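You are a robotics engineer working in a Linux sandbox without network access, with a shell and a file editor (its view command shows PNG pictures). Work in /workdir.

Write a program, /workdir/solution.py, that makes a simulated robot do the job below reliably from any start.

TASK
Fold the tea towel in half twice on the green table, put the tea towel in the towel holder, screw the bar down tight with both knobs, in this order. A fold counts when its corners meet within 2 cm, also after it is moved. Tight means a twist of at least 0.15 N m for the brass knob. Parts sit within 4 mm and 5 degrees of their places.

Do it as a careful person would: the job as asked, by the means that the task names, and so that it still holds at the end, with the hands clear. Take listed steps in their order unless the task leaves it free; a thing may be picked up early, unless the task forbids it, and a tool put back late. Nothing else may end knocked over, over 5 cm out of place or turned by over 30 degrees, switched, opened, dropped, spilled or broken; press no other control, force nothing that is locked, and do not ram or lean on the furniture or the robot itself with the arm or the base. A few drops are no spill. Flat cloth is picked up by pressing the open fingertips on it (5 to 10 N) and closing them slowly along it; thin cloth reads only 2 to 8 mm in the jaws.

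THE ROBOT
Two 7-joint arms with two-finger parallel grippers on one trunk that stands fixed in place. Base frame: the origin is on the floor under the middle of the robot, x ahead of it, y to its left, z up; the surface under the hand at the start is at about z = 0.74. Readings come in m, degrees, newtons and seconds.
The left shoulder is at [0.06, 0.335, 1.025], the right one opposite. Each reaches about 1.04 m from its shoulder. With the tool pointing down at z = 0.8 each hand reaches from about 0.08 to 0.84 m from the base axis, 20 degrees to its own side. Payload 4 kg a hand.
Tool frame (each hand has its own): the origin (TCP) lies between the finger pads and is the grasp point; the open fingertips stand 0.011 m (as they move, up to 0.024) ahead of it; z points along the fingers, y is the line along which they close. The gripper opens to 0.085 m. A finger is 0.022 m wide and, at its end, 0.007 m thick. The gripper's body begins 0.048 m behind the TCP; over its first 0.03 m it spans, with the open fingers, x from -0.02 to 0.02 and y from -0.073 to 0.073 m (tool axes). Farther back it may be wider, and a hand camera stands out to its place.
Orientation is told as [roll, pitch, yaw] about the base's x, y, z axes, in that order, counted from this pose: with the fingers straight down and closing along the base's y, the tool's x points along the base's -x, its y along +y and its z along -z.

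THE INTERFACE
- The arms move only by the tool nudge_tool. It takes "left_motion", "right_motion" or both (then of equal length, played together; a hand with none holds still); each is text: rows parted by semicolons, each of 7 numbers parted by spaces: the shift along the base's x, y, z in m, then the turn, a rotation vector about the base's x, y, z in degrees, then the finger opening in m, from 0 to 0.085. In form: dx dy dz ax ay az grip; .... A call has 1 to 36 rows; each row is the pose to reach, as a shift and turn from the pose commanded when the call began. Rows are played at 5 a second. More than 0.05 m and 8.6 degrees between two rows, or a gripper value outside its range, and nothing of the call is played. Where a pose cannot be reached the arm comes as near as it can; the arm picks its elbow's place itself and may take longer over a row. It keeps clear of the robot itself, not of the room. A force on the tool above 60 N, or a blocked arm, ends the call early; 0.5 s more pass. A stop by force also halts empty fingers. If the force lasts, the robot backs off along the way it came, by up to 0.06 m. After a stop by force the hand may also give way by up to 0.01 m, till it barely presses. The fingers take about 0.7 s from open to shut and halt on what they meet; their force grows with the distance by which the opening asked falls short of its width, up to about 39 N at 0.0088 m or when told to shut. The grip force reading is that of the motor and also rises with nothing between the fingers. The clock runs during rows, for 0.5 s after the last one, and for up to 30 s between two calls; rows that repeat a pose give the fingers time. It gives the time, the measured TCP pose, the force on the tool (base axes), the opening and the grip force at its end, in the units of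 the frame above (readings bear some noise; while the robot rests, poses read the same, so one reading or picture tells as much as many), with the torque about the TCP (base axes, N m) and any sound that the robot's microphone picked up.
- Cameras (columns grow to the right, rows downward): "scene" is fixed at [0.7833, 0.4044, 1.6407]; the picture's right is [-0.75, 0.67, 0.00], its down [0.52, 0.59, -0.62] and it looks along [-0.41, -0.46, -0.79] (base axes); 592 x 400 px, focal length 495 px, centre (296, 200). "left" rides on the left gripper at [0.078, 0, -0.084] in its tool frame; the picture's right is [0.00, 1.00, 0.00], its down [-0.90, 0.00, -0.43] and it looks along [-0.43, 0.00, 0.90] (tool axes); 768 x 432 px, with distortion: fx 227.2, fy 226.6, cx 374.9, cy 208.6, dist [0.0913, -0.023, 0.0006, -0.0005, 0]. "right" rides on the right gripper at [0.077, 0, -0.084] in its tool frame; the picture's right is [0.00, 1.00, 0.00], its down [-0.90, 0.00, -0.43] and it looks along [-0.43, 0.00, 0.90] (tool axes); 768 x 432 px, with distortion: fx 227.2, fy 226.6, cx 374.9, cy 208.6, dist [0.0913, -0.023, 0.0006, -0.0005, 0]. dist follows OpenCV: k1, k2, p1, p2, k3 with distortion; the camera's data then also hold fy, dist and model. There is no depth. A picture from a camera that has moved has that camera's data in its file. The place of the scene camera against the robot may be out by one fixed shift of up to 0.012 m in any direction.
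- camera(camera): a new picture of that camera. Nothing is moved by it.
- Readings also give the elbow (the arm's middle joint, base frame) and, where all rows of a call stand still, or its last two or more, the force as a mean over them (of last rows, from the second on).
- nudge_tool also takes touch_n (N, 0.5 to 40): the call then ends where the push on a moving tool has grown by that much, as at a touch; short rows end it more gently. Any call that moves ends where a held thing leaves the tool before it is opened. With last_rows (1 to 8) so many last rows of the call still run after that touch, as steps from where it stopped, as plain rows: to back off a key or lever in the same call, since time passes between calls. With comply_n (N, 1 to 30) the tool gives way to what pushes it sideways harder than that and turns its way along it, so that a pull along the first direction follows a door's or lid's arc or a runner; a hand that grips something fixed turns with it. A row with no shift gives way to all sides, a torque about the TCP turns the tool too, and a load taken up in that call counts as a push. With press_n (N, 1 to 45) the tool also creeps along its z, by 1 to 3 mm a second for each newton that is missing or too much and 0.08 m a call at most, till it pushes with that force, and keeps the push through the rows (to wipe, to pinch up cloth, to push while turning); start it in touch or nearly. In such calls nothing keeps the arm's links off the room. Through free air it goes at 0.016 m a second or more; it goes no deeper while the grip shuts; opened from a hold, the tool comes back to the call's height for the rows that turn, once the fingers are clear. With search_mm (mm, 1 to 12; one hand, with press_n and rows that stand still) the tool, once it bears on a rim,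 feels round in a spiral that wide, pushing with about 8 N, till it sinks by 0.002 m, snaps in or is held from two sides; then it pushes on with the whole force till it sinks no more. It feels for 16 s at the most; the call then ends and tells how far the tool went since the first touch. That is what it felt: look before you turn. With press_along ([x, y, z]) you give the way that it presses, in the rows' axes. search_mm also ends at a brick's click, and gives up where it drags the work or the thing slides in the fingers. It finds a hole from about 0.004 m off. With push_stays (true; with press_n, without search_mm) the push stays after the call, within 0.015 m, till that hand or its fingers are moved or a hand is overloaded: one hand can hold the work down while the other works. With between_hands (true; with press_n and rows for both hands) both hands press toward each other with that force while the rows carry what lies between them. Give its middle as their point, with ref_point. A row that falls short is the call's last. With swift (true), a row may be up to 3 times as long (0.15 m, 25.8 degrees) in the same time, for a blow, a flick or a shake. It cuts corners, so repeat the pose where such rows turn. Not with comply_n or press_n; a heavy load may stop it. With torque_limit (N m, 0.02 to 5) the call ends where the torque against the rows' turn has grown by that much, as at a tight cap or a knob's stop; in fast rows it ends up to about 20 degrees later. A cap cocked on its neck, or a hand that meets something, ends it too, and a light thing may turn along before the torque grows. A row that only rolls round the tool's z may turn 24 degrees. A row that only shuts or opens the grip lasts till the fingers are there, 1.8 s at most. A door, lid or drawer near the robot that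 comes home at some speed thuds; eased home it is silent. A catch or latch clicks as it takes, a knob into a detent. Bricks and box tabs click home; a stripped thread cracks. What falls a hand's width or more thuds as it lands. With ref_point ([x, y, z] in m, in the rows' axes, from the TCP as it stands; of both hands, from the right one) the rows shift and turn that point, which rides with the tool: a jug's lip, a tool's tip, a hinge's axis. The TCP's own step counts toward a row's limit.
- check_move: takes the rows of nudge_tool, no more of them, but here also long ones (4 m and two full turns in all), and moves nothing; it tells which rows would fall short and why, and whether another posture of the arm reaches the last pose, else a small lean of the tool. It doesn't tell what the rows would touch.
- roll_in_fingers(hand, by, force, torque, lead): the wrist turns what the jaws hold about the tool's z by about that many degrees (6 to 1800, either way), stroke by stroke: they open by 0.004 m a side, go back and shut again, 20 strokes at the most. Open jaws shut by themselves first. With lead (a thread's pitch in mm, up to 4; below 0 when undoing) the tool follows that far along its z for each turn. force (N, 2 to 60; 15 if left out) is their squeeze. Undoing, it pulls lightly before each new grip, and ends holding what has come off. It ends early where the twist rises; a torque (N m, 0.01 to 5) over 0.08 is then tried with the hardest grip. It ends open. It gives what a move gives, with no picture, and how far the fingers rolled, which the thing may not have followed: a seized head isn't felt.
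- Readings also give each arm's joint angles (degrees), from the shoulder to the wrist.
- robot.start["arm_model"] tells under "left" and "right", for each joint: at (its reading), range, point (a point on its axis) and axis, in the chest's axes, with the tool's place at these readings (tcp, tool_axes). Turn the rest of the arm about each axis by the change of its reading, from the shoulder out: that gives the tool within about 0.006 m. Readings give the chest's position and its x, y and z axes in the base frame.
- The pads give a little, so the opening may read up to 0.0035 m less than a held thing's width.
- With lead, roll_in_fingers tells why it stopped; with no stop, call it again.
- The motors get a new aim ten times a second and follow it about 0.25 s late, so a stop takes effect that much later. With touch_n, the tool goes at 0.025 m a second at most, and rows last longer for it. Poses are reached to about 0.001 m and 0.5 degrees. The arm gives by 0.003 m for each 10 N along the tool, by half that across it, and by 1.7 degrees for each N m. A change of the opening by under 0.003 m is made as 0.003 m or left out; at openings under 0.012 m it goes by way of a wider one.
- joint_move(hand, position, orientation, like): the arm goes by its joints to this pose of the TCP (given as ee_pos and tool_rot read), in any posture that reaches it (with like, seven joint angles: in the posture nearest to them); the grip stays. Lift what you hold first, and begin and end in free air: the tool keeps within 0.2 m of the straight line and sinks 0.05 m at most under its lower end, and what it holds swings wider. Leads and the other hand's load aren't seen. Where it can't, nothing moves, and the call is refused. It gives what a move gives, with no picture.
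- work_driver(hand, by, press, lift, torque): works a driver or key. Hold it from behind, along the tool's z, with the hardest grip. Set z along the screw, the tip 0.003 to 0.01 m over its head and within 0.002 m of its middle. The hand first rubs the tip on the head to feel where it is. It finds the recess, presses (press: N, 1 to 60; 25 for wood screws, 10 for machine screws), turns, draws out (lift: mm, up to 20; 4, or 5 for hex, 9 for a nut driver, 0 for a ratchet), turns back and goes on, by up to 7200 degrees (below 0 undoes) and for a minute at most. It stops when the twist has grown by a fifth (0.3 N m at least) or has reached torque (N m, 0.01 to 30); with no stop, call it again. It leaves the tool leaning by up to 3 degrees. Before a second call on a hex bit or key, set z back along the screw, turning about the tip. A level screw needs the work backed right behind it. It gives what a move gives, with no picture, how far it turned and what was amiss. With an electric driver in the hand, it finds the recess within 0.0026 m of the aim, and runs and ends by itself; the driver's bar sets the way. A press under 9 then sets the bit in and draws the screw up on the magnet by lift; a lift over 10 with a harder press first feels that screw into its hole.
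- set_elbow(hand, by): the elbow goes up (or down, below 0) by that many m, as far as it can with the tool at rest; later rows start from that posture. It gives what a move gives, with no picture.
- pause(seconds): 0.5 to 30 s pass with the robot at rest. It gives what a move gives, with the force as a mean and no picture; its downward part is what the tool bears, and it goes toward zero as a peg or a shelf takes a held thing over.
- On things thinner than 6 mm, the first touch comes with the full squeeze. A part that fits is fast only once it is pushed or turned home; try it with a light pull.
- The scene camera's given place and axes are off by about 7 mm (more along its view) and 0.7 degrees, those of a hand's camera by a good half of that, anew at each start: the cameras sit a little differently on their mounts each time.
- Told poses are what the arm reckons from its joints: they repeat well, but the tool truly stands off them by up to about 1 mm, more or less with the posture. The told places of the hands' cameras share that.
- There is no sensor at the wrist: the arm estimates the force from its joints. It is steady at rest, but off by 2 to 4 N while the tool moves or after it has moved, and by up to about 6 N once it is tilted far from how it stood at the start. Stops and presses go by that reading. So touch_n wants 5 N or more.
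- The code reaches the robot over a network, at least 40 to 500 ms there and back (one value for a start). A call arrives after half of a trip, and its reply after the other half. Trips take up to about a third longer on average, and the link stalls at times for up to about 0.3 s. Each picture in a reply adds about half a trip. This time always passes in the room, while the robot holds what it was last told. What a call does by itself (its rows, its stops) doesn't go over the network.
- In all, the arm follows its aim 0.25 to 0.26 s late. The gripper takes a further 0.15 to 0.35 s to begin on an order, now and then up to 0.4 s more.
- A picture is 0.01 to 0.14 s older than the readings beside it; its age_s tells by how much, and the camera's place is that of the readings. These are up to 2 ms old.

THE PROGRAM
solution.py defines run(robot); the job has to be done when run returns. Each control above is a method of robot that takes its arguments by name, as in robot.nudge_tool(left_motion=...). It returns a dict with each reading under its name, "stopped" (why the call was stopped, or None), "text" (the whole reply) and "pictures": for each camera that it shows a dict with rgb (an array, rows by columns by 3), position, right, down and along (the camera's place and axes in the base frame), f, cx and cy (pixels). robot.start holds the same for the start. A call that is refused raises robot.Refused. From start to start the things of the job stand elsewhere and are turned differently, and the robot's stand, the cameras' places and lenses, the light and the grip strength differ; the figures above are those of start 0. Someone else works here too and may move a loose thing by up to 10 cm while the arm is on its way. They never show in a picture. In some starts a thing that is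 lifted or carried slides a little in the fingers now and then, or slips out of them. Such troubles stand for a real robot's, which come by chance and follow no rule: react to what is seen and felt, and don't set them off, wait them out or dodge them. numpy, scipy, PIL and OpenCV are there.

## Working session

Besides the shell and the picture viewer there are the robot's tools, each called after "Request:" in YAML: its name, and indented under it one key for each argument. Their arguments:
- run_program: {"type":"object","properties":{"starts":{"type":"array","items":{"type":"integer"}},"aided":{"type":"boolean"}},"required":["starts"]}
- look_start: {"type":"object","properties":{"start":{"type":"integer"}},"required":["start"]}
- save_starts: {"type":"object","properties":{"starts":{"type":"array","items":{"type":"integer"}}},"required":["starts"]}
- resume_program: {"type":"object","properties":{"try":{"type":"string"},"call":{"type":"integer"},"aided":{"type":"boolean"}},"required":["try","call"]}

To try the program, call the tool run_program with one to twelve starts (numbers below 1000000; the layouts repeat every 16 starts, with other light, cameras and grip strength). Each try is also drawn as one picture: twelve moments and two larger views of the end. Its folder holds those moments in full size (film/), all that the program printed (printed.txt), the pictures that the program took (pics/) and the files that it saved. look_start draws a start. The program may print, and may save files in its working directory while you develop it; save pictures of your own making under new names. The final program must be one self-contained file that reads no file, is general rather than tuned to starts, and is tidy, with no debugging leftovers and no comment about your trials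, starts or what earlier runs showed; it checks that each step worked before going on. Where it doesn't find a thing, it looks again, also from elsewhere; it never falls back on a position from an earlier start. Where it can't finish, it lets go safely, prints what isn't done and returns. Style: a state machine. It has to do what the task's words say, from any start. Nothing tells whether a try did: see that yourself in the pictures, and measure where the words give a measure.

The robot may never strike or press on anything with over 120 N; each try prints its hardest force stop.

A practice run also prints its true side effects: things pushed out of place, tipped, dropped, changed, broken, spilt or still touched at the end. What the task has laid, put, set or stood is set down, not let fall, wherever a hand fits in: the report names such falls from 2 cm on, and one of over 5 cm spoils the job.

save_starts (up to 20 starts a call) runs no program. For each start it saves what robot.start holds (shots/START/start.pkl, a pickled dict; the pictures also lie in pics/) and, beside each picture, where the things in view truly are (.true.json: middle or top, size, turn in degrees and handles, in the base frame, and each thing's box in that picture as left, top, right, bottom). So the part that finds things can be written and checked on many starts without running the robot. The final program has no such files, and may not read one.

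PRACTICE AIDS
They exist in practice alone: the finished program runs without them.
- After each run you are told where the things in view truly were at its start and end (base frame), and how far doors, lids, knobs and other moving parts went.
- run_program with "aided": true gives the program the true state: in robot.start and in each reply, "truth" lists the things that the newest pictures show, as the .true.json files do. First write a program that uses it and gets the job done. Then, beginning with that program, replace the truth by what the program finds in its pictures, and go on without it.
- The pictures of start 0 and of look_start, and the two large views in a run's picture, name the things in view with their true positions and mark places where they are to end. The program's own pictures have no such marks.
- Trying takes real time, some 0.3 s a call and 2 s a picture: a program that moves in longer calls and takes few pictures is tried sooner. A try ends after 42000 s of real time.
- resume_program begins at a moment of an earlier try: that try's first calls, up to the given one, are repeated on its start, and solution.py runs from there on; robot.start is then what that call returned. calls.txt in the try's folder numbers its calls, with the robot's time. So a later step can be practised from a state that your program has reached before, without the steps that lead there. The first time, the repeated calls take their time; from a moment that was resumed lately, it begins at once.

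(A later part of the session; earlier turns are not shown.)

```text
    views[hand] += arms.look(hand)
                   ~~~~~~~~~^^^^^^
  File "solution.py", line 681, in look
    if (np.linalg.norm(self.pos(hand) - before[0]) < 0.0006
                       ~~~~~~~~^^^^^^
  File "solution.py", line 565, in pos
    return np.array(self.state[hand + '_ee_pos'], float)
                    ~~~~~~~~~~^^^^^^^^^^^^^^^^^^
KeyError: 'left_ee_pos'

During handling of the above exception, another exception occurred:

Traceback (most recent call last):
  File "solution.py", line 1461, in run
    try: main(P)
         ~~~~^^^
  File "solution.py", line 1481, in main
    job.run()
    ~~~~~~~^^
  File "solution.py", line 829, in run
    state = state()
  File "solution.py", line 1446, in g
    if f.__name__ in ('survey', 'check_stowed', 'lay_bar', 'set_knob', 'tighten_knob'): P.parts()
                                                                                        ~~~~~~~^^
  File "solution.py", line 1434, in parts
    print('   PARTS', [(n[:8], t['centre'], t.get('yaw'), t.get('tilt')) for n in s.truth for t in s.truth[n] if 'towel holder' in n or 'bar' in n or 'knob' in n])
                               ~^^^^^^^^^^
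KeyError: 'centre'

   TRUE END c1 [0.804, 0.237, 0.741] rel [[-438, 1, 0], [-437, -314, 1], [-2, -311, 0]] max 538 top 0.753
Traceback (most recent call last):
  File "solution.py", line 1464, in run
    P.cloth('END'); print('END t=%.0f real=%.0f' % (P.last['time_s'], time.time() - t0))
                                                    ~~~~~~^^^^^^^^^^
KeyError: 'time_s'

start 4: the program crashed; ended at 6 s after 3 calls; force stops 0; side effects: none; picture: runs/015_start4/film.png
truly, at the start (base frame, m): tea towel middle [0.585, 0.08, 0.741], its own corners [[0.802, -0.074, 0.741], [0.804, 0.237, 0.741], [0.366, 0.238, 0.741], [0.367, -0.077, 0.742]], 99% lying open; green table top [0.675, 0.29, 0.74], turned 90.0 degrees; towel holder top [0.515, -0.265, 0.748], turned -180.0 degrees; holder bar middle [0.514, -0.119, 0.748], turned -178.0 degrees; brass knob middle [0.726, -0.111, 0.749], turned 80.0 degrees; brass knob middle [0.754, -0.249, 0.749], turned 66.0 degrees; towel holder middle [0.515, -0.265, 0.772], turned -180.0 degrees
truly, at the end (base frame, m): tea towel middle [0.585, 0.08, 0.741], its own corners [[0.802, -0.074, 0.741], [0.804, 0.237, 0.741], [0.366, 0.238, 0.741], [0.367, -0.077, 0.742]], 99% lying open; green table top [0.675, 0.29, 0.74], turned 90.0 degrees; towel holder top [0.515, -0.265, 0.748], turned -180.0 degrees; holder bar middle [0.514, -0.119, 0.748], turned -178.0 degrees; brass knob middle [0.726, -0.111, 0.749], turned 80.0 degrees; brass knob middle [0.754, -0.249, 0.749], turned 66.0 degrees; towel holder middle [0.515, -0.265, 0.772], turned -180.0 degrees; yellow t-shirt middle [0.601, 0.53, 0.742], its own corners (two of the hem, then the upper outer ends) [[0.369, 0.364, 0.742], [0.369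, 0.697, 0.742], [0.716, 0.783, 0.743], [0.716, 0.278, 0.743]], the middle of its top edge [0.804, 0.53, 0.742], 100% lying open
variant 4
>> survey call 0 t=0 real=0
Traceback (most recent call last):
  File "solution.py", line 1443, in g
    try: return f(self)
                ~^^^^^^
  File "solution.py", line 854, in survey
    views[hand] += arms.look(hand)
                   ~~~~~~~~~^^^^^^
  File "solution.py", line 681, in look
    if (np.linalg.norm(self.pos(hand) - before[0]) < 0.0006
                       ~~~~~~~~^^^^^^
  File "solution.py", line 565, in pos
    return np.array(self.state[hand + '_ee_pos'], float)
                    ~~~~~~~~~~^^^^^^^^^^^^^^^^^^
KeyError: 'left_ee_pos'

During handling of the above exception, another exception occurred:

Traceback (most recent call last):
  File "solution.py", line 1461, in run
    try: main(P)
         ~~~~^^^
  File "solution.py", line 1481, in main
    job.run()
    ~~~~~~~^^
  File "solution.py", line 829, in run
    state = state()
  File "solution.py", line 1446, in g
    if f.__name__ in ('survey', 'check_stowed', 'lay_bar', 'set_knob', 'tighten_knob'): P.parts()
                                                                                        ~~~~~~~^^
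  File "solution.py", line 1434, in parts
    print('   PARTS', [(n[:8], t['centre'], t.get('yaw'), t.get('tilt')) for n in s.truth for t in s.truth[n] if 'towel holder' in n or 'bar' in n or 'knob' in n])
                               ~^^^^^^^^^^
KeyError: 'centre'

   TRUE END c1 [0.804, 0.237, 0.741] rel [[-438, 1, 0], [-437, -314, 1], [-2, -311, 0]] max 538 top 0.753
Traceback (most recent call last):
  File "solution.py", line 1464, in run
    P.cloth('END'); print('END t=%.0f real=%.0f' % (P.last['time_s'], time.time() - t0))
                                                    ~~~~~~^^^^^^^^^^
KeyError: 'time_s'

start 5: the program crashed; ended at 7 s after 3 calls; force stops 0; side effects: none; picture: runs/015_start5/film.png
truly, at the start (base frame, m): tea towel middle [0.585, 0.08, 0.741], its own corners [[0.802, -0.074, 0.741], [0.804, 0.237, 0.741], [0.366, 0.238, 0.741], [0.367, -0.077, 0.742]], 99% lying open; green table top [0.675, 0.29, 0.74], turned 90.0 degrees; towel holder top [0.515, -0.265, 0.748], turned -180.0 degrees; holder bar middle [0.515, -0.109, 0.748], turned -176.0 degrees; brass knob middle [0.759, -0.148, 0.749], turned 118.0 degrees; brass knob middle [0.72, -0.228, 0.749], turned 94.0 degrees; towel holder middle [0.515, -0.265, 0.772], turned -180.0 degrees
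truly, at the end (base frame, m): tea towel middle [0.585, 0.08, 0.741], its own corners [[0.802, -0.074, 0.741], [0.804, 0.237, 0.741], [0.366, 0.238, 0.741], [0.367, -0.077, 0.742]], 99% lying open; green table top [0.675, 0.29, 0.74], turned 90.0 degrees; towel holder top [0.515, -0.265, 0.748], turned -180.0 degrees; holder bar middle [0.515, -0.109, 0.748], turned -176.0 degrees; brass knob middle [0.759, -0.148, 0.749], turned 118.0 degrees; brass knob middle [0.72, -0.228, 0.749], turned 94.0 degrees; towel holder middle [0.515, -0.265, 0.772], turned -180.0 degrees; yellow t-shirt middle [0.601, 0.53, 0.742], its own corners (two of the hem, then the upper outer ends) [[0.369, 0.364, 0.742], [0.369, 0.697, 0.742], [0.716, 0.783, 0.743], [0.716, 0.278, 0.743]], the middle of its top edge [0.804, 0.53, 0.742], 100% lying open
variant 5
>> survey call 0 t=0 real=0
Traceback (most recent call last):
  File "solution.py", line 1443, in g
    try: return f(self)
                ~^^^^^^
  File "solution.py", line 854, in survey
    views[hand] += arms.look(hand)
                   ~~~~~~~~~^^^^^^
  File "solution.py", line 681, in look
    if (np.linalg.norm(self.pos(hand) - before[0]) < 0.0006
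                       ~~~~~~~~^^^^^^
  File "solution.py", line 565, in pos
    return np.array(self.state[hand + '_ee_pos'], float)
                    ~~~~~~~~~~^^^^^^^^^^^^^^^^^^
KeyError: 'left_ee_pos'

During handling of the above exception, another exception occurred:

Traceback (most recent call last):
  File "solution.py", line 1461, in run
    try: main(P)
         ~~~~^^^
  File "solution.py", line 1481, in main
    job.run()
    ~~~~~~~^^
  File "solution.py", line 829, in run
    state = state()
  File "solution.py", line 1446, in g
    if f.__name__ in ('survey', 'check_stowed', 'lay_bar', 'set_knob', 'tighten_knob'): P.parts()
                                                                                        ~~~~~~~^^
  File "solution.py", line 1434, in parts
    print('   PARTS', [(n[:8], t['centre'], t.get('yaw'), t.get('tilt')) for n in s.truth for t in s.truth[n] if 'towel holder' in n or 'bar' in n or 'knob' in n])
                               ~^^^^^^^^^^
KeyError: 'centre'

   TRUE END c1 [0.804, 0.237, 0.741] rel [[-438, 1, 0], [-437, -314, 1], [-2, -311, 0]] max 538 top 0.753
Traceback (most recent call last):
  File "solution.py", line 1464, in run
    P.cloth('END'); print('END t=%.0f real=%.0f' % (P.last['time_s'], time.time() - t0))
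                                                    ~~~~~~^^^^^^^^^^
KeyError: 'time_s'

start 6: the program crashed; ended at 7 s after 3 calls; force stops 0; side effects: none; picture: runs/015_start6/film.png
truly, at the start (base frame, m): tea towel middle [0.585, 0.08, 0.741], its own corners [[0.802, -0.075, 0.741], [0.804, 0.236, 0.741], [0.366, 0.237, 0.741], [0.367, -0.077, 0.742]], 99% lying open; green table top [0.675, 0.29, 0.74], turned 90.0 degrees; towel holder top [0.515, -0.265, 0.748], turned -180.0 degrees; holder bar middle [0.595, -0.1, 0.748], turned 180.0 degrees; brass knob middle [0.758, -0.15, 0.749], turned 63.0 degrees; brass knob middle [0.765, -0.226, 0.749], turned 62.0 degrees; towel holder middle [0.515, -0.265, 0.772], turned -180.0 degrees
truly, at the end (base frame, m): tea towel middle [0.585, 0.08, 0.741], its own corners [[0.802, -0.075, 0.741], [0.804, 0.236, 0.741], [0.366, 0.237, 0.741], [0.367, -0.077, 0.742]], 99% lying open; green table top [0.675, 0.29, 0.74], turned 90.0 degrees; towel holder top [0.515, -0.265, 0.748], turned -180.0 degrees; holder bar middle [0.595, -0.1, 0.748], turned 180.0 degrees; brass knob middle [0.758, -0.15, 0.749], turned 63.0 degrees; brass knob middle [0.765, -0.226, 0.749], turned 62.0 degrees; towel holder middle [0.515, -0.265, 0.772], turned -180.0 degrees; yellow t-shirt middle [0.601, 0.53, 0.742], its own corners (two of the hem, then the upper outer ends) [[0.37, 0.363, 0.742], [0.37, 0.696, 0.742], [0.716, 0.782, 0.743], [0.716, 0.278, 0.743]], the middle of its top edge [0.804, 0.53, 0.742], 100% lying open
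variant 6
>> survey call 0 t=0 real=0
Traceback (most recent call last):
  File "solution.py", line 1443, in g
    try: return f(self)
                ~^^^^^^
  File "solution.py", line 854, in survey
    views[hand] += arms.look(hand)
                   ~~~~~~~~~^^^^^^
  File "solution.py", line 681, in look
    if (np.linalg.norm(self.pos(hand) - before[0]) < 0.0006
                       ~~~~~~~~^^^^^^
  File "solution.py", line 565, in pos
    return np.array(self.state[hand + '_ee_pos'], float)
                    ~~~~~~~~~~^^^^^^^^^^^^^^^^^^
KeyError: 'left_ee_pos'

During handling of the above exception, another exception occurred:

Traceback (most recent call last):
  File "solution.py", line 1461, in run
    try: main(P)
         ~~~~^^^
  File "solution.py", line 1481, in main
    job.run()
    ~~~~~~~^^
  File "solution.py", line 829, in run
    state = state()
  File "solution.py", line 1446, in g
    if f.__name__ in ('survey', 'check_stowed', 'lay_bar', 'set_knob', 'tighten_knob'): P.parts()
                                                                                        ~~~~~~~^^
  File "solution.py", line 1434, in parts
    print('   PARTS', [(n[:8], t['centre'], t.get('yaw'), t.get('tilt')) for n in s.truth for t in s.truth[n] if 'towel holder' in n or 'bar' in n or 'knob' in n])
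                               ~^^^^^^^^^^
KeyError: 'centre'

   TRUE END c1 [0.804, 0.236, 0.741] rel [[-438, 1, 0], [-437, -313, 1], [-2, -311, 0]] max 538 top 0.753
Traceback (most recent call last):
  File "solution.py", line 1464, in run
    P.cloth('END'); print('END t=%.0f real=%.0f' % (P.last['time_s'], time.time() - t0))
                                                    ~~~~~~^^^^^^^^^^
KeyError: 'time_s'

start 7: the program crashed; ended at 6 s after 3 calls; force stops 0; side effects: none; picture: runs/015_start7/film.png
truly, at the start (base frame, m): tea towel middle [0.585, 0.08, 0.741], its own corners [[0.802, -0.074, 0.741], [0.804, 0.237, 0.741], [0.366, 0.238, 0.741], [0.367, -0.077, 0.742]], 99% lying open; green table top [0.675, 0.29, 0.74], turned 90.0 degrees; towel holder top [0.515, -0.265, 0.748], turned -180.0 degrees; holder bar middle [0.5, -0.105, 0.748], turned -176.0 degrees; brass knob middle [0.695, -0.098, 0.749], turned 69.0 degrees; brass knob middle [0.712, -0.163, 0.749], turned 119.0 degrees; towel holder middle [0.515, -0.265, 0.772], turned -180.0 degrees
truly, at the end (base frame, m): tea towel middle [0.585, 0.08, 0.741], its own corners [[0.802, -0.074, 0.741], [0.804, 0.237, 0.741], [0.366, 0.238, 0.741], [0.367, -0.077, 0.742]], 99% lying open; green table top [0.675, 0.29, 0.74], turned 90.0 degrees; towel holder top [0.515, -0.265, 0.748], turned -180.0 degrees; holder bar middle [0.5, -0.105, 0.748], turned -176.0 degrees; brass knob middle [0.695, -0.098, 0.749], turned 69.0 degrees; brass knob middle [0.712, -0.163, 0.749], turned 119.0 degrees; towel holder middle [0.515, -0.265, 0.772], turned -180.0 degrees; yellow t-shirt middle [0.601, 0.53, 0.742], its own corners (two of the hem, then the upper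 outer ends) [[0.369, 0.364, 0.742], [0.369, 0.697, 0.742], [0.716, 0.783, 0.743], [0.716, 0.278, 0.743]], the middle of its top edge [0.804, 0.53, 0.742], 100% lying open
variant 7
>> survey call 0 t=0 real=0
Traceback (most recent call last):
  File "solution.py", line 1443, in g
    try: return f(self)
                ~^^^^^^
  File "solution.py", line 854, in survey
    views[hand] += arms.look(hand)
                   ~~~~~~~~~^^^^^^
  File "solution.py", line 681, in look
    if (np.linalg.norm(self.pos(hand) - before[0]) < 0.0006
                       ~~~~~~~~^^^^^^
  File "solution.py", line 565, in pos
    return np.array(self.state[hand + '_ee_pos'], float)
                    ~~~~~~~~~~^^^^^^^^^^^^^^^^^^
KeyError: 'left_ee_pos'

During handling of the above exception, another exception occurred:

Traceback (most recent call last):
  File "solution.py", line 1461, in run
    try: main(P)
         ~~~~^^^
  File "solution.py", line 1481, in main
    job.run()
    ~~~~~~~^^
  File "solution.py", line 829, in run
    state = state()
  File "solution.py", line 1446, in g
    if f.__name__ in ('survey', 'check_stowed', 'lay_bar', 'set_knob', 'tighten_knob'): P.parts()
                                                                                        ~~~~~~~^^
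  File "solution.py", line 1434, in parts
    print('   PARTS', [(n[:8], t['centre'], t.get('yaw'), t.get('tilt')) for n in s.truth for t in s.truth[n] if 'towel holder' in n or 'bar' in n or 'knob' in n])
                               ~^^^^^^^^^^
KeyError: 'centre'

   TRUE END c1 [0.804, 0.237, 0.741] rel [[-438, 1, 0], [-437, -314, 1], [-2, -311, 0]] max 538 top 0.753
Traceback (most recent call last):
  File "solution.py", line 1464, in run
    P.cloth('END'); print('END t=%.0f real=%.0f' % (P.last['time_s'], time.time() - t0))
                                                    ~~~~~~^^^^^^^^^^
KeyError: 'time_s'

start 8: the program crashed; ended at 8 s after 3 calls; force stops 0; side effects: none; picture: runs/015_start8/film.png
truly, at the start (base frame, m): tea towel middle [0.585, 0.08, 0.741], its own corners [[0.802, -0.074, 0.741], [0.804, 0.237, 0.741], [0.366, 0.238, 0.741], [0.367, -0.077, 0.742]], 99% lying open; green table top [0.675, 0.29, 0.74], turned 90.0 degrees; towel holder top [0.515, -0.265, 0.748], turned -180.0 degrees; holder bar middle [0.523, -0.123, 0.748], turned -177.0 degrees; brass knob middle [0.709, -0.113, 0.749], turned 72.0 degrees; brass knob middle [0.7, -0.247, 0.749], turned 90.0 degrees; towel holder middle [0.515, -0.265, 0.772], turned -180.0 degrees
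truly, at the end (base frame, m): tea towel middle [0.585, 0.08, 0.741], its own corners [[0.802, -0.074, 0.741], [0.804, 0.237, 0.741], [0.366, 0.238, 0.741], [0.367, -0.077, 0.742]], 99% lying open; green table top [0.675, 0.29, 0.74], turned 90.0 degrees; towel holder top [0.515, -0.265, 0.748], turned -180.0 degrees; holder bar middle [0.523, -0.123, 0.748], turned -177.0 degrees; brass knob middle [0.709, -0.113, 0.749], turned 72.0 degrees; brass knob middle [0.7, -0.247, 0.749], turned 90.0 degrees; towel holder middle [0.515, -0.265, 0.772], turned -180.0 degrees; yellow t-shirt middle [0.601, 0.53, 0.742], its own corners (two of the hem, then the upper outer ends) [[0.369, 0.364, 0.742], [0.369, 0.697, 0.742], [0.716, 0.783, 0.743], [0.716, 0.278, 0.743]], the middle of its top edge [0.804, 0.53, 0.742], 100% lying open
variant 8
>> survey call 0 t=0 real=0
Traceback (most recent call last):
  File "solution.py", line 1443, in g
    try: return f(self)
                ~^^^^^^
  File "solution.py", line 854, in survey
    views[hand] += arms.look(hand)
                   ~~~~~~~~~^^^^^^
  File "solution.py", line 681, in look
    if (np.linalg.norm(self.pos(hand) - before[0]) < 0.0006
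                       ~~~~~~~~^^^^^^
  File "solution.py", line 565, in pos
    return np.array(self.state[hand + '_ee_pos'], float)
                    ~~~~~~~~~~^^^^^^^^^^^^^^^^^^
KeyError: 'left_ee_pos'

During handling of the above exception, another exception occurred:

Traceback (most recent call last):
  File "solution.py", line 1461, in run
    try: main(P)
         ~~~~^^^
  File "solution.py", line 1481, in main
    job.run()
    ~~~~~~~^^
  File "solution.py", line 829, in run
    state = state()
  File "solution.py", line 1446, in g
    if f.__name__ in ('survey', 'check_stowed', 'lay_bar', 'set_knob', 'tighten_knob'): P.parts()
                                                                                        ~~~~~~~^^
  File "solution.py", line 1434, in parts
    print('   PARTS', [(n[:8], t['centre'], t.get('yaw'), t.get('tilt')) for n in s.truth for t in s.truth[n] if 'towel holder' in n or 'bar' in n or 'knob' in n])
                               ~^^^^^^^^^^
KeyError: 'centre'

   TRUE END c1 [0.804, 0.237, 0.741] rel [[-438, 1, 0], [-437, -314, 1], [-2, -311, 0]] max 538 top 0.753
Traceback (most recent call last):
  File "solution.py", line 1464, in run
    P.cloth('END'); print('END t=%.0f real=%.0f' % (P.last['time_s'], time.time() - t0))
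                                                    ~~~~~~^^^^^^^^^^
KeyError: 'time_s'

start 9: the program crashed; ended at 6 s after 3 calls; force stops 0; side effects: none; picture: runs/015_start9/film.png
truly, at the start (base frame, m): tea towel middle [0.585, 0.08, 0.741], its own corners [[0.802, -0.074, 0.741], [0.804, 0.237, 0.741], [0.366, 0.238, 0.741], [0.367, -0.077, 0.742]], 99% lying open; green table top [0.675, 0.29, 0.74], turned 90.0 degrees; towel holder top [0.515, -0.265, 0.748], turned -180.0 degrees; holder bar middle [0.51, -0.115, 0.748], turned 176.0 degrees; brass knob middle [0.697, -0.125, 0.749], turned 91.0 degrees; brass knob middle [0.704, -0.26, 0.749], turned 120.0 degrees; towel holder middle [0.515, -0.265, 0.772], turned -180.0 degrees
truly, at the end (base frame, m): tea towel middle [0.585, 0.08, 0.741], its own corners [[0.802, -0.074, 0.741], [0.804, 0.237, 0.741], [0.366, 0.238, 0.741], [0.367, -0.077, 0.742]], 99% lying open; green table top [0.675, 0.29, 0.74], turned 90.0 degrees; towel holder top [0.515, -0.265, 0.748], turned -180.0 degrees; holder bar middle [0.51, -0.115, 0.748], turned 176.0 degrees; brass knob middle [0.697, -0.125, 0.749], turned 91.0 degrees; brass knob middle [0.704, -0.26, 0.749], turned 120.0 degrees; towel holder middle [0.515, -0.265, 0.772], turned -180.0 degrees; yellow t-shirt middle [0.601, 0.53, 0.742], its own corners (two of the hem, then the upper outer ends) [[0.369, 0.364, 0.742], [0.369, 0.697, 0.742], [0.716, 0.783, 0.743], [0.716, 0.278, 0.743]], the middle of its top edge [0.804, 0.53, 0.742], 100% lying open
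variant 9
>> survey call 0 t=0 real=0
Traceback (most recent call last):
  File "solution.py", line 1443, in g
    try: return f(self)
                ~^^^^^^
  File "solution.py", line 854, in survey
    views[hand] += arms.look(hand)
                   ~~~~~~~~~^^^^^^
  File "solution.py", line 681, in look
    if (np.linalg.norm(self.pos(hand) - before[0]) < 0.0006
                       ~~~~~~~~^^^^^^
  File "solution.py", line 565, in pos
    return np.array(self.state[hand + '_ee_pos'], float)
                    ~~~~~~~~~~^^^^^^^^^^^^^^^^^^
KeyError: 'left_ee_pos'

During handling of the above exception, another exception occurred:

Traceback (most recent call last):
  File "solution.py", line 1461, in run
    try: main(P)
         ~~~~^^^
  File "solution.py", line 1481, in main
    job.run()
    ~~~~~~~^^
  File "solution.py", line 829, in run
    state = state()
  File "solution.py", line 1446, in g
    if f.__name__ in ('survey', 'check_stowed', 'lay_bar', 'set_knob', 'tighten_knob'): P.parts()
                                                                                        ~~~~~~~^^
  File "solution.py", line 1434, in parts
    print('   PARTS', [(n[:8], t['centre'], t.get('yaw'), t.get('tilt')) for n in s.truth for t in s.truth[n] if 'towel holder' in n or 'bar' in n or 'knob' in n])
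                               ~^^^^^^^^^^
KeyError: 'centre'

   TRUE END c1 [0.804, 0.237, 0.741] rel [[-438, 1, 0], [-437, -314, 1], [-2, -311, 0]] max 538 top 0.753
Traceback (most recent call last):
  File "solution.py", line 1464, in run
    P.cloth('END'); print('END t=%.0f real=%.0f' % (P.last['time_s'], time.time() - t0))
                                                    ~~~~~~^^^^^^^^^^
KeyError: 'time_s'

start 10: the program crashed; ended at 6 s after 3 calls; force stops 0; side effects: none; picture: runs/015_start10/film.png
truly, at the start (base frame, m): tea towel middle [0.585, 0.08, 0.741], its own corners [[0.802, -0.074, 0.741], [0.804, 0.237, 0.741], [0.366, 0.238, 0.741], [0.367, -0.077, 0.742]], 99% lying open; green table top [0.675, 0.29, 0.74], turned 90.0 degrees; towel holder top [0.515, -0.265, 0.748], turned -180.0 degrees; holder bar middle [0.52, -0.095, 0.748], turned 179.0 degrees; brass knob middle [0.736, -0.152, 0.749], turned 123.0 degrees; brass knob middle [0.731, -0.215, 0.749], turned 84.0 degrees; towel holder middle [0.515, -0.265, 0.772], turned -180.0 degrees
truly, at the end (base frame, m): tea towel middle [0.585, 0.08, 0.741], its own corners [[0.802, -0.074, 0.741], [0.804, 0.237, 0.741], [0.366, 0.238, 0.741], [0.367, -0.077, 0.742]], 99% lying open; green table top [0.675, 0.29, 0.74], turned 90.0 degrees; towel holder top [0.515, -0.265, 0.748], turned -180.0 degrees; holder bar middle [0.52, -0.095, 0.748], turned 179.0 degrees; brass knob middle [0.736, -0.152, 0.749], turned 123.0 degrees; brass knob middle [0.731, -0.215, 0.749], turned 84.0 degrees; towel holder middle [0.515, -0.265, 0.772], turned -180.0 degrees; yellow t-shirt middle [0.601, 0.53, 0.742], its own corners (two of the hem, then the upper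 outer ends) [[0.369, 0.364, 0.742], [0.369, 0.697, 0.742], [0.716, 0.783, 0.743], [0.716, 0.278, 0.743]], the middle of its top edge [0.804, 0.53, 0.742], 100% lying open
variant 10
>> survey call 0 t=0 real=1
Traceback (most recent call last):
  File "solution.py", line 1443, in g
    try: return f(self)
                ~^^^^^^
  File "solution.py", line 854, in survey
    views[hand] += arms.look(hand)
                   ~~~~~~~~~^^^^^^
  File "solution.py", line 681, in look
    if (np.linalg.norm(self.pos(hand) - before[0]) < 0.0006
                       ~~~~~~~~^^^^^^
  File "solution.py", line 565, in pos
    return np.array(self.state[hand + '_ee_pos'], float)
                    ~~~~~~~~~~^^^^^^^^^^^^^^^^^^
KeyError: 'left_ee_pos'

During handling of the above exception, another exception occurred:

Traceback (most recent call last):
  File "solution.py", line 1461, in run
    try: main(P)
         ~~~~^^^
  File "solution.py", line 1481, in main
    job.run()
    ~~~~~~~^^
  File "solution.py", line 829, in run
    state = state()
  File "solution.py", line 1446, in g
    if f.__name__ in ('survey', 'check_stowed', 'lay_bar', 'set_knob', 'tighten_knob'): P.parts()
                                                                                        ~~~~~~~^^
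  File "solution.py", line 1434, in parts
    print('   PARTS', [(n[:8], t['centre'], t.get('yaw'), t.get('tilt')) for n in s.truth for t in s.truth[n] if 'towel holder' in n or 'bar' in n or 'knob' in n])
                               ~^^^^^^^^^^
KeyError: 'centre'

   TRUE END c1 [0.804, 0.237, 0.741] rel [[-438, 1, 0], [-437, -314, 1], [-2, -311, 0]] max 538 top 0.753
Traceback (most recent call last):
  File "solution.py", line 1464, in run
    P.cloth('END'); print('END t=%.0f real=%.0f' % (P.last['time_s'], time.time() - t0))
                                                    ~~~~~~^^^^^^^^^^
KeyError: 'time_s'

start 11: the program crashed; ended at 6 s after 3 calls; force stops 0; side effects: none; picture: runs/015_start11/film.png
truly, at the start (base frame, m): tea towel middle [0.585, 0.08, 0.741], its own corners [[0.802, -0.075, 0.741], [0.804, 0.236, 0.741], [0.366, 0.237, 0.741], [0.367, -0.077, 0.742]], 99% lying open; green table top [0.675, 0.29, 0.74], turned 90.0 degrees; towel holder top [0.515, -0.265, 0.748], turned -180.0 degrees; holder bar middle [0.497, -0.12, 0.748], turned 176.0 degrees; brass knob middle [0.702, -0.129, 0.749], turned 77.0 degrees; brass knob middle [0.727, -0.228, 0.749], turned 67.0 degrees; towel holder middle [0.515, -0.265, 0.772], turned -180.0 degrees
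truly, at the end (base frame, m): tea towel middle [0.585, 0.08, 0.741], its own corners [[0.802, -0.075, 0.741], [0.804, 0.236, 0.741], [0.366, 0.237, 0.741], [0.367, -0.077, 0.742]], 99% lying open; green table top [0.675, 0.29, 0.74], turned 90.0 degrees; towel holder top [0.515, -0.265, 0.748], turned -180.0 degrees; holder bar middle [0.497, -0.12, 0.748], turned 176.0 degrees; brass knob middle [0.702, -0.129, 0.749], turned 77.0 degrees; brass knob middle [0.727, -0.228, 0.749], turned 67.0 degrees; towel holder middle [0.515, -0.265, 0.772], turned -180.0 degrees; yellow t-shirt middle [0.601, 0.53, 0.742], its own corners (two of the hem, then the upper outer ends) [[0.37, 0.363, 0.742], [0.37, 0.696, 0.742], [0.716, 0.782, 0.743], [0.716, 0.278, 0.743]], the middle of its top edge [0.804, 0.53, 0.742], 100% lying open
variant 11
>> survey call 0 t=0 real=0
Traceback (most recent call last):
  File "solution.py", line 1443, in g
    try: return f(self)
                ~^^^^^^
  File "solution.py", line 854, in survey
    views[hand] += arms.look(hand)
                   ~~~~~~~~~^^^^^^
  File "solution.py", line 681, in look
    if (np.linalg.norm(self.pos(hand) - before[0]) < 0.0006
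                       ~~~~~~~~^^^^^^
  File "solution.py", line 565, in pos
    return np.array(self.state[hand + '_ee_pos'], float)
                    ~~~~~~~~~~^^^^^^^^^^^^^^^^^^
KeyError: 'left_ee_pos'

During handling of the above exception, another exception occurred:

Traceback (most recent call last):
  File "solution.py", line 1461, in run
    try: main(P)
         ~~~~^^^
  File "solution.py", line 1481, in main
    job.run()
    ~~~~~~~^^
  File "solution.py", line 829, in run
    state = state()
  File "solution.py", line 1446, in g
    if f.__name__ in ('survey', 'check_stowed', 'lay_bar', 'set_knob', 'tighten_knob'): P.parts()
                                                                                        ~~~~~~~^^
  File "solution.py", line 1434, in parts
    print('   PARTS', [(n[:8], t['centre'], t.get('yaw'), t.get('tilt')) for n in s.truth for t in s.truth[n] if 'towel holder' in n or 'bar' in n or 'knob' in n])
                               ~^^^^^^^^^^
KeyError: 'centre'

   TRUE END c1 [0.804, 0.236, 0.741] rel [[-438, 1, 0], [-437, -313, 1], [-2, -311, 0]] max 538 top 0.753
Traceback (most recent call last):
  File "solution.py", line 1464, in run
    P.cloth('END'); print('END t=%.0f real=%.0f' % (P.last['time_s'], time.time() - t0))
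                                                    ~~~~~~^^^^^^^^^^
KeyError: 'time_s'
```

```bash
cd /workdir; ls; ls src dev; wc -l src/*; cat dev/build.sh; cat dev/wrap.py; cat dev/x1.py
```

```text
__pycache__
dev
pics
runs
shots
solution.py
src
start0
summ.py
dev:
base.py
build.sh
c1.py
c2.py
c3.py
c4.py
crop.py
cs.sh
e1.py
e10.py
e11.py
e12.py
e13.py
e2.py
e3.py
e4.py
e5.py
e6.py
e7.py
e8.py
e9.py
gp.py
ik.py
lk.py
mktex.py
mock.py
mock2.py
mont.py
nth.sh
off.py
ph.py
rep.py
see0.py
st.py
t1.py
t2.py
t3.py
t4.py
t5.py
t6.py
tex.npy
wrap.py
x1.py

src:
a_head.py
b_vis.py
c_parts.py
d_arms.py
e_cloth.py
f_job.py
   90 src/a_head.py
  315 src/b_vis.py
  109 src/c_parts.py
  186 src/d_arms.py
   86 src/e_cloth.py
  610 src/f_job.py
 1396 total
#!/bin/bash
# build.sh            -> clean program;   build.sh x1.py -> program + wrapper + experiment
cd /workdir
if [ -z "$1" ]; then cat src/[a-f]_*.py > solution.py; else cat src/[a-f]_*.py dev/wrap.py dev/$1 > solution.py; fi
python3 -c "import ast;ast.parse(open('/workdir/solution.py').read())" && wc -l solution.py


# ================= development wrapper (not part of the final program)
import pickle, time, traceback, itertools
STATES = 'survey check_towel clear_way fold_once fold_twice stow check_stowed lay_bar set_knob tighten_knob'.split()
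class Stop(BaseException): pass
def variant(robot):
    T = {(0.4372,0.1425,1.0709):0,(0.5267,0.1335,0.9947):1,(0.5184,0.1629,1.0357):2,(0.5128,0.1804,1.0087):3,(0.5354,0.092,1.008):4,(0.4545,0.0672,1.0749):5,(0.5368,0.0847,0.9867):6,(0.4517,0.0847,1.043):7,(0.4483,0.1018,1.0784):8,(0.44,0.1324,1.0466):9,(0.5344,0.0993,1.003):10,(0.5162,0.1693,1.0172):11,(0.4449,0.1135,1.0445):12,(0.4484,0.1034,1.0747):13,(0.4525,0.0786,1.0308):14}
    return T[min(T, key=lambda k: np.linalg.norm(np.array(k)-robot.start['left_ee_pos']))]
class Proxy:
    def __init__(s, robot):
        s.r, s.Refused, s.start, s.log, s.truth, s.where, s.last = robot, robot.Refused, robot.start, [], {}, '', robot.start
        s.keep('start', {}, robot.start)
    def keep(s, name, kw, out):
        o = {k: v for k, v in out.items() if k not in ('pictures', 'arm_model')}
        o['pictures'] = {c: {**{k: v for k, v in p.items() if k != 'rgb'}, 'png': cv2.imencode('.png', p['rgb'], [cv2.IMWRITE_PNG_COMPRESSION, 1])[1].tobytes()} for c, p in (out.get('pictures') or {}).items() if c != 'scene'}
        s.log.append((name, kw, o, s.where)); s.last = out
        T = out.get('truth')
        if T:
            T = T['things'] if isinstance(T, dict) else T
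            for n in {t['name'] for t in T}: s.truth[n] = [t for t in T if t['name'] == n]
        for ln in out['text'].split('\n'):
            if not (ln.startswith(('left_', 'right_', 'time_s', 'chest')) or 'joints allow' in ln or name in ('start', 'camera') or 'changed by as much' in ln):
                print('   NOTE', len(s.log) - 1, ln[:170])
    def __getattr__(s, name):
        def call(**kw):
            try: out = getattr(s.r, name)(**kw)
            except s.Refused as e:
                s.log.append((name, kw, str(e), s.where)); raise
            s.keep(name, kw, out); return out
        return call
    def cloth(s, tag):
        if 'tea towel' in s.truth:
            t = s.truth['tea towel'][0]; c = np.array(t['own_corners'])
            print('   TRUE', tag, 'c1', c[1].tolist(), 'rel', (1000 * (c[[2, 3, 0]] - c[1])).round().astype(int).tolist(),
                  'max', round(1000 * max(np.linalg.norm(a - b) for a, b in itertools.combinations(c, 2))), 'top', t['top_z'])
    def parts(s):
        print('   PARTS', [(n[:8], t['centre'], t.get('yaw'), t.get('tilt')) for n in s.truth for t in s.truth[n] if 'towel holder' in n or 'bar' in n or 'knob' in n])
def run(robot):
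    P = Proxy(robot); t0 = time.time(); v = variant(robot)
    stop_at = setup(v, P)
    def wrap(f):
        def g(self):
            P.where = f.__name__
            print('>>', f.__name__, 'call', len(P.log) - 1, 't=%.0f real=%.0f' % (P.last['time_s'], time.time() - t0))
            if f.__name__ == stop_at: raise Stop
            try: return f(self)
            finally:
                if f.__name__ in ('fold_once', 'fold_twice', 'stow', 'check_stowed', 'check_towel'): P.cloth(f.__name__)
                if f.__name__ in ('survey', 'check_stowed', 'lay_bar', 'set_knob', 'tighten_knob'): P.parts()
        g.__name__ = f.__name__; return g
    for n in STATES: setattr(Job, n, wrap(getattr(Job, n)))
    take = Pinch.take
    def take2(self, arms, edges, *a):
        try: take(self, arms, edges, *a)
        finally: print('   PINCH', {h: (edges[h][:2].round(4).tolist(), round(1000 * arms.gap(h), 1)) for h in edges})
    Pinch.take = take2
    for n in ('find_holder', 'find_bar', 'find_end', 'bar_in_hand', 'take_bar', 'feel_top', 'bar_is_on', 'find_loose_knobs', 'lift_edge'):
        def w(f):
            def g(self, *a):
                r = f(self, *a); np.set_printoptions(precision=4, suppress=True)
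                print('   SAW', f.__name__, (r.centre, round(heading(r.forward), 2), round(r.span, 4)) if isinstance(r, Part) else r); return r
            return g
        setattr(Job, n, w(getattr(Job, n)))
    try: main(P)
    except Stop: pass
    except Exception: print(traceback.format_exc())
    P.cloth('END'); print('END t=%.0f real=%.0f' % (P.last['time_s'], time.time() - t0))
    pickle.dump(P.log, open('log.pkl', 'wb'))
    print('.' * 10 + ' ' * 2500)
def main(P): Job(P).run()
def setup(v, P): return None
def main(P):
    job = Job(P)
    if variant(P) % 3 == 2:      # rigid parts only
        def skip(self):
            self.steps_done = 3; return self.lay_bar
        Job.clear_way = skip
        tighten = Job.tighten_knob
        def tighten_knob(self):
            if len(self.knobs_on) == 2: raise Stop
            return tighten(self)
        Job.tighten_knob = tighten_knob
    Job.MOST_TROUBLES = 3
    job.run()
def setup(v, P):
    print('variant', v)
    return 'lay_bar' if v % 3 != 2 else None
```

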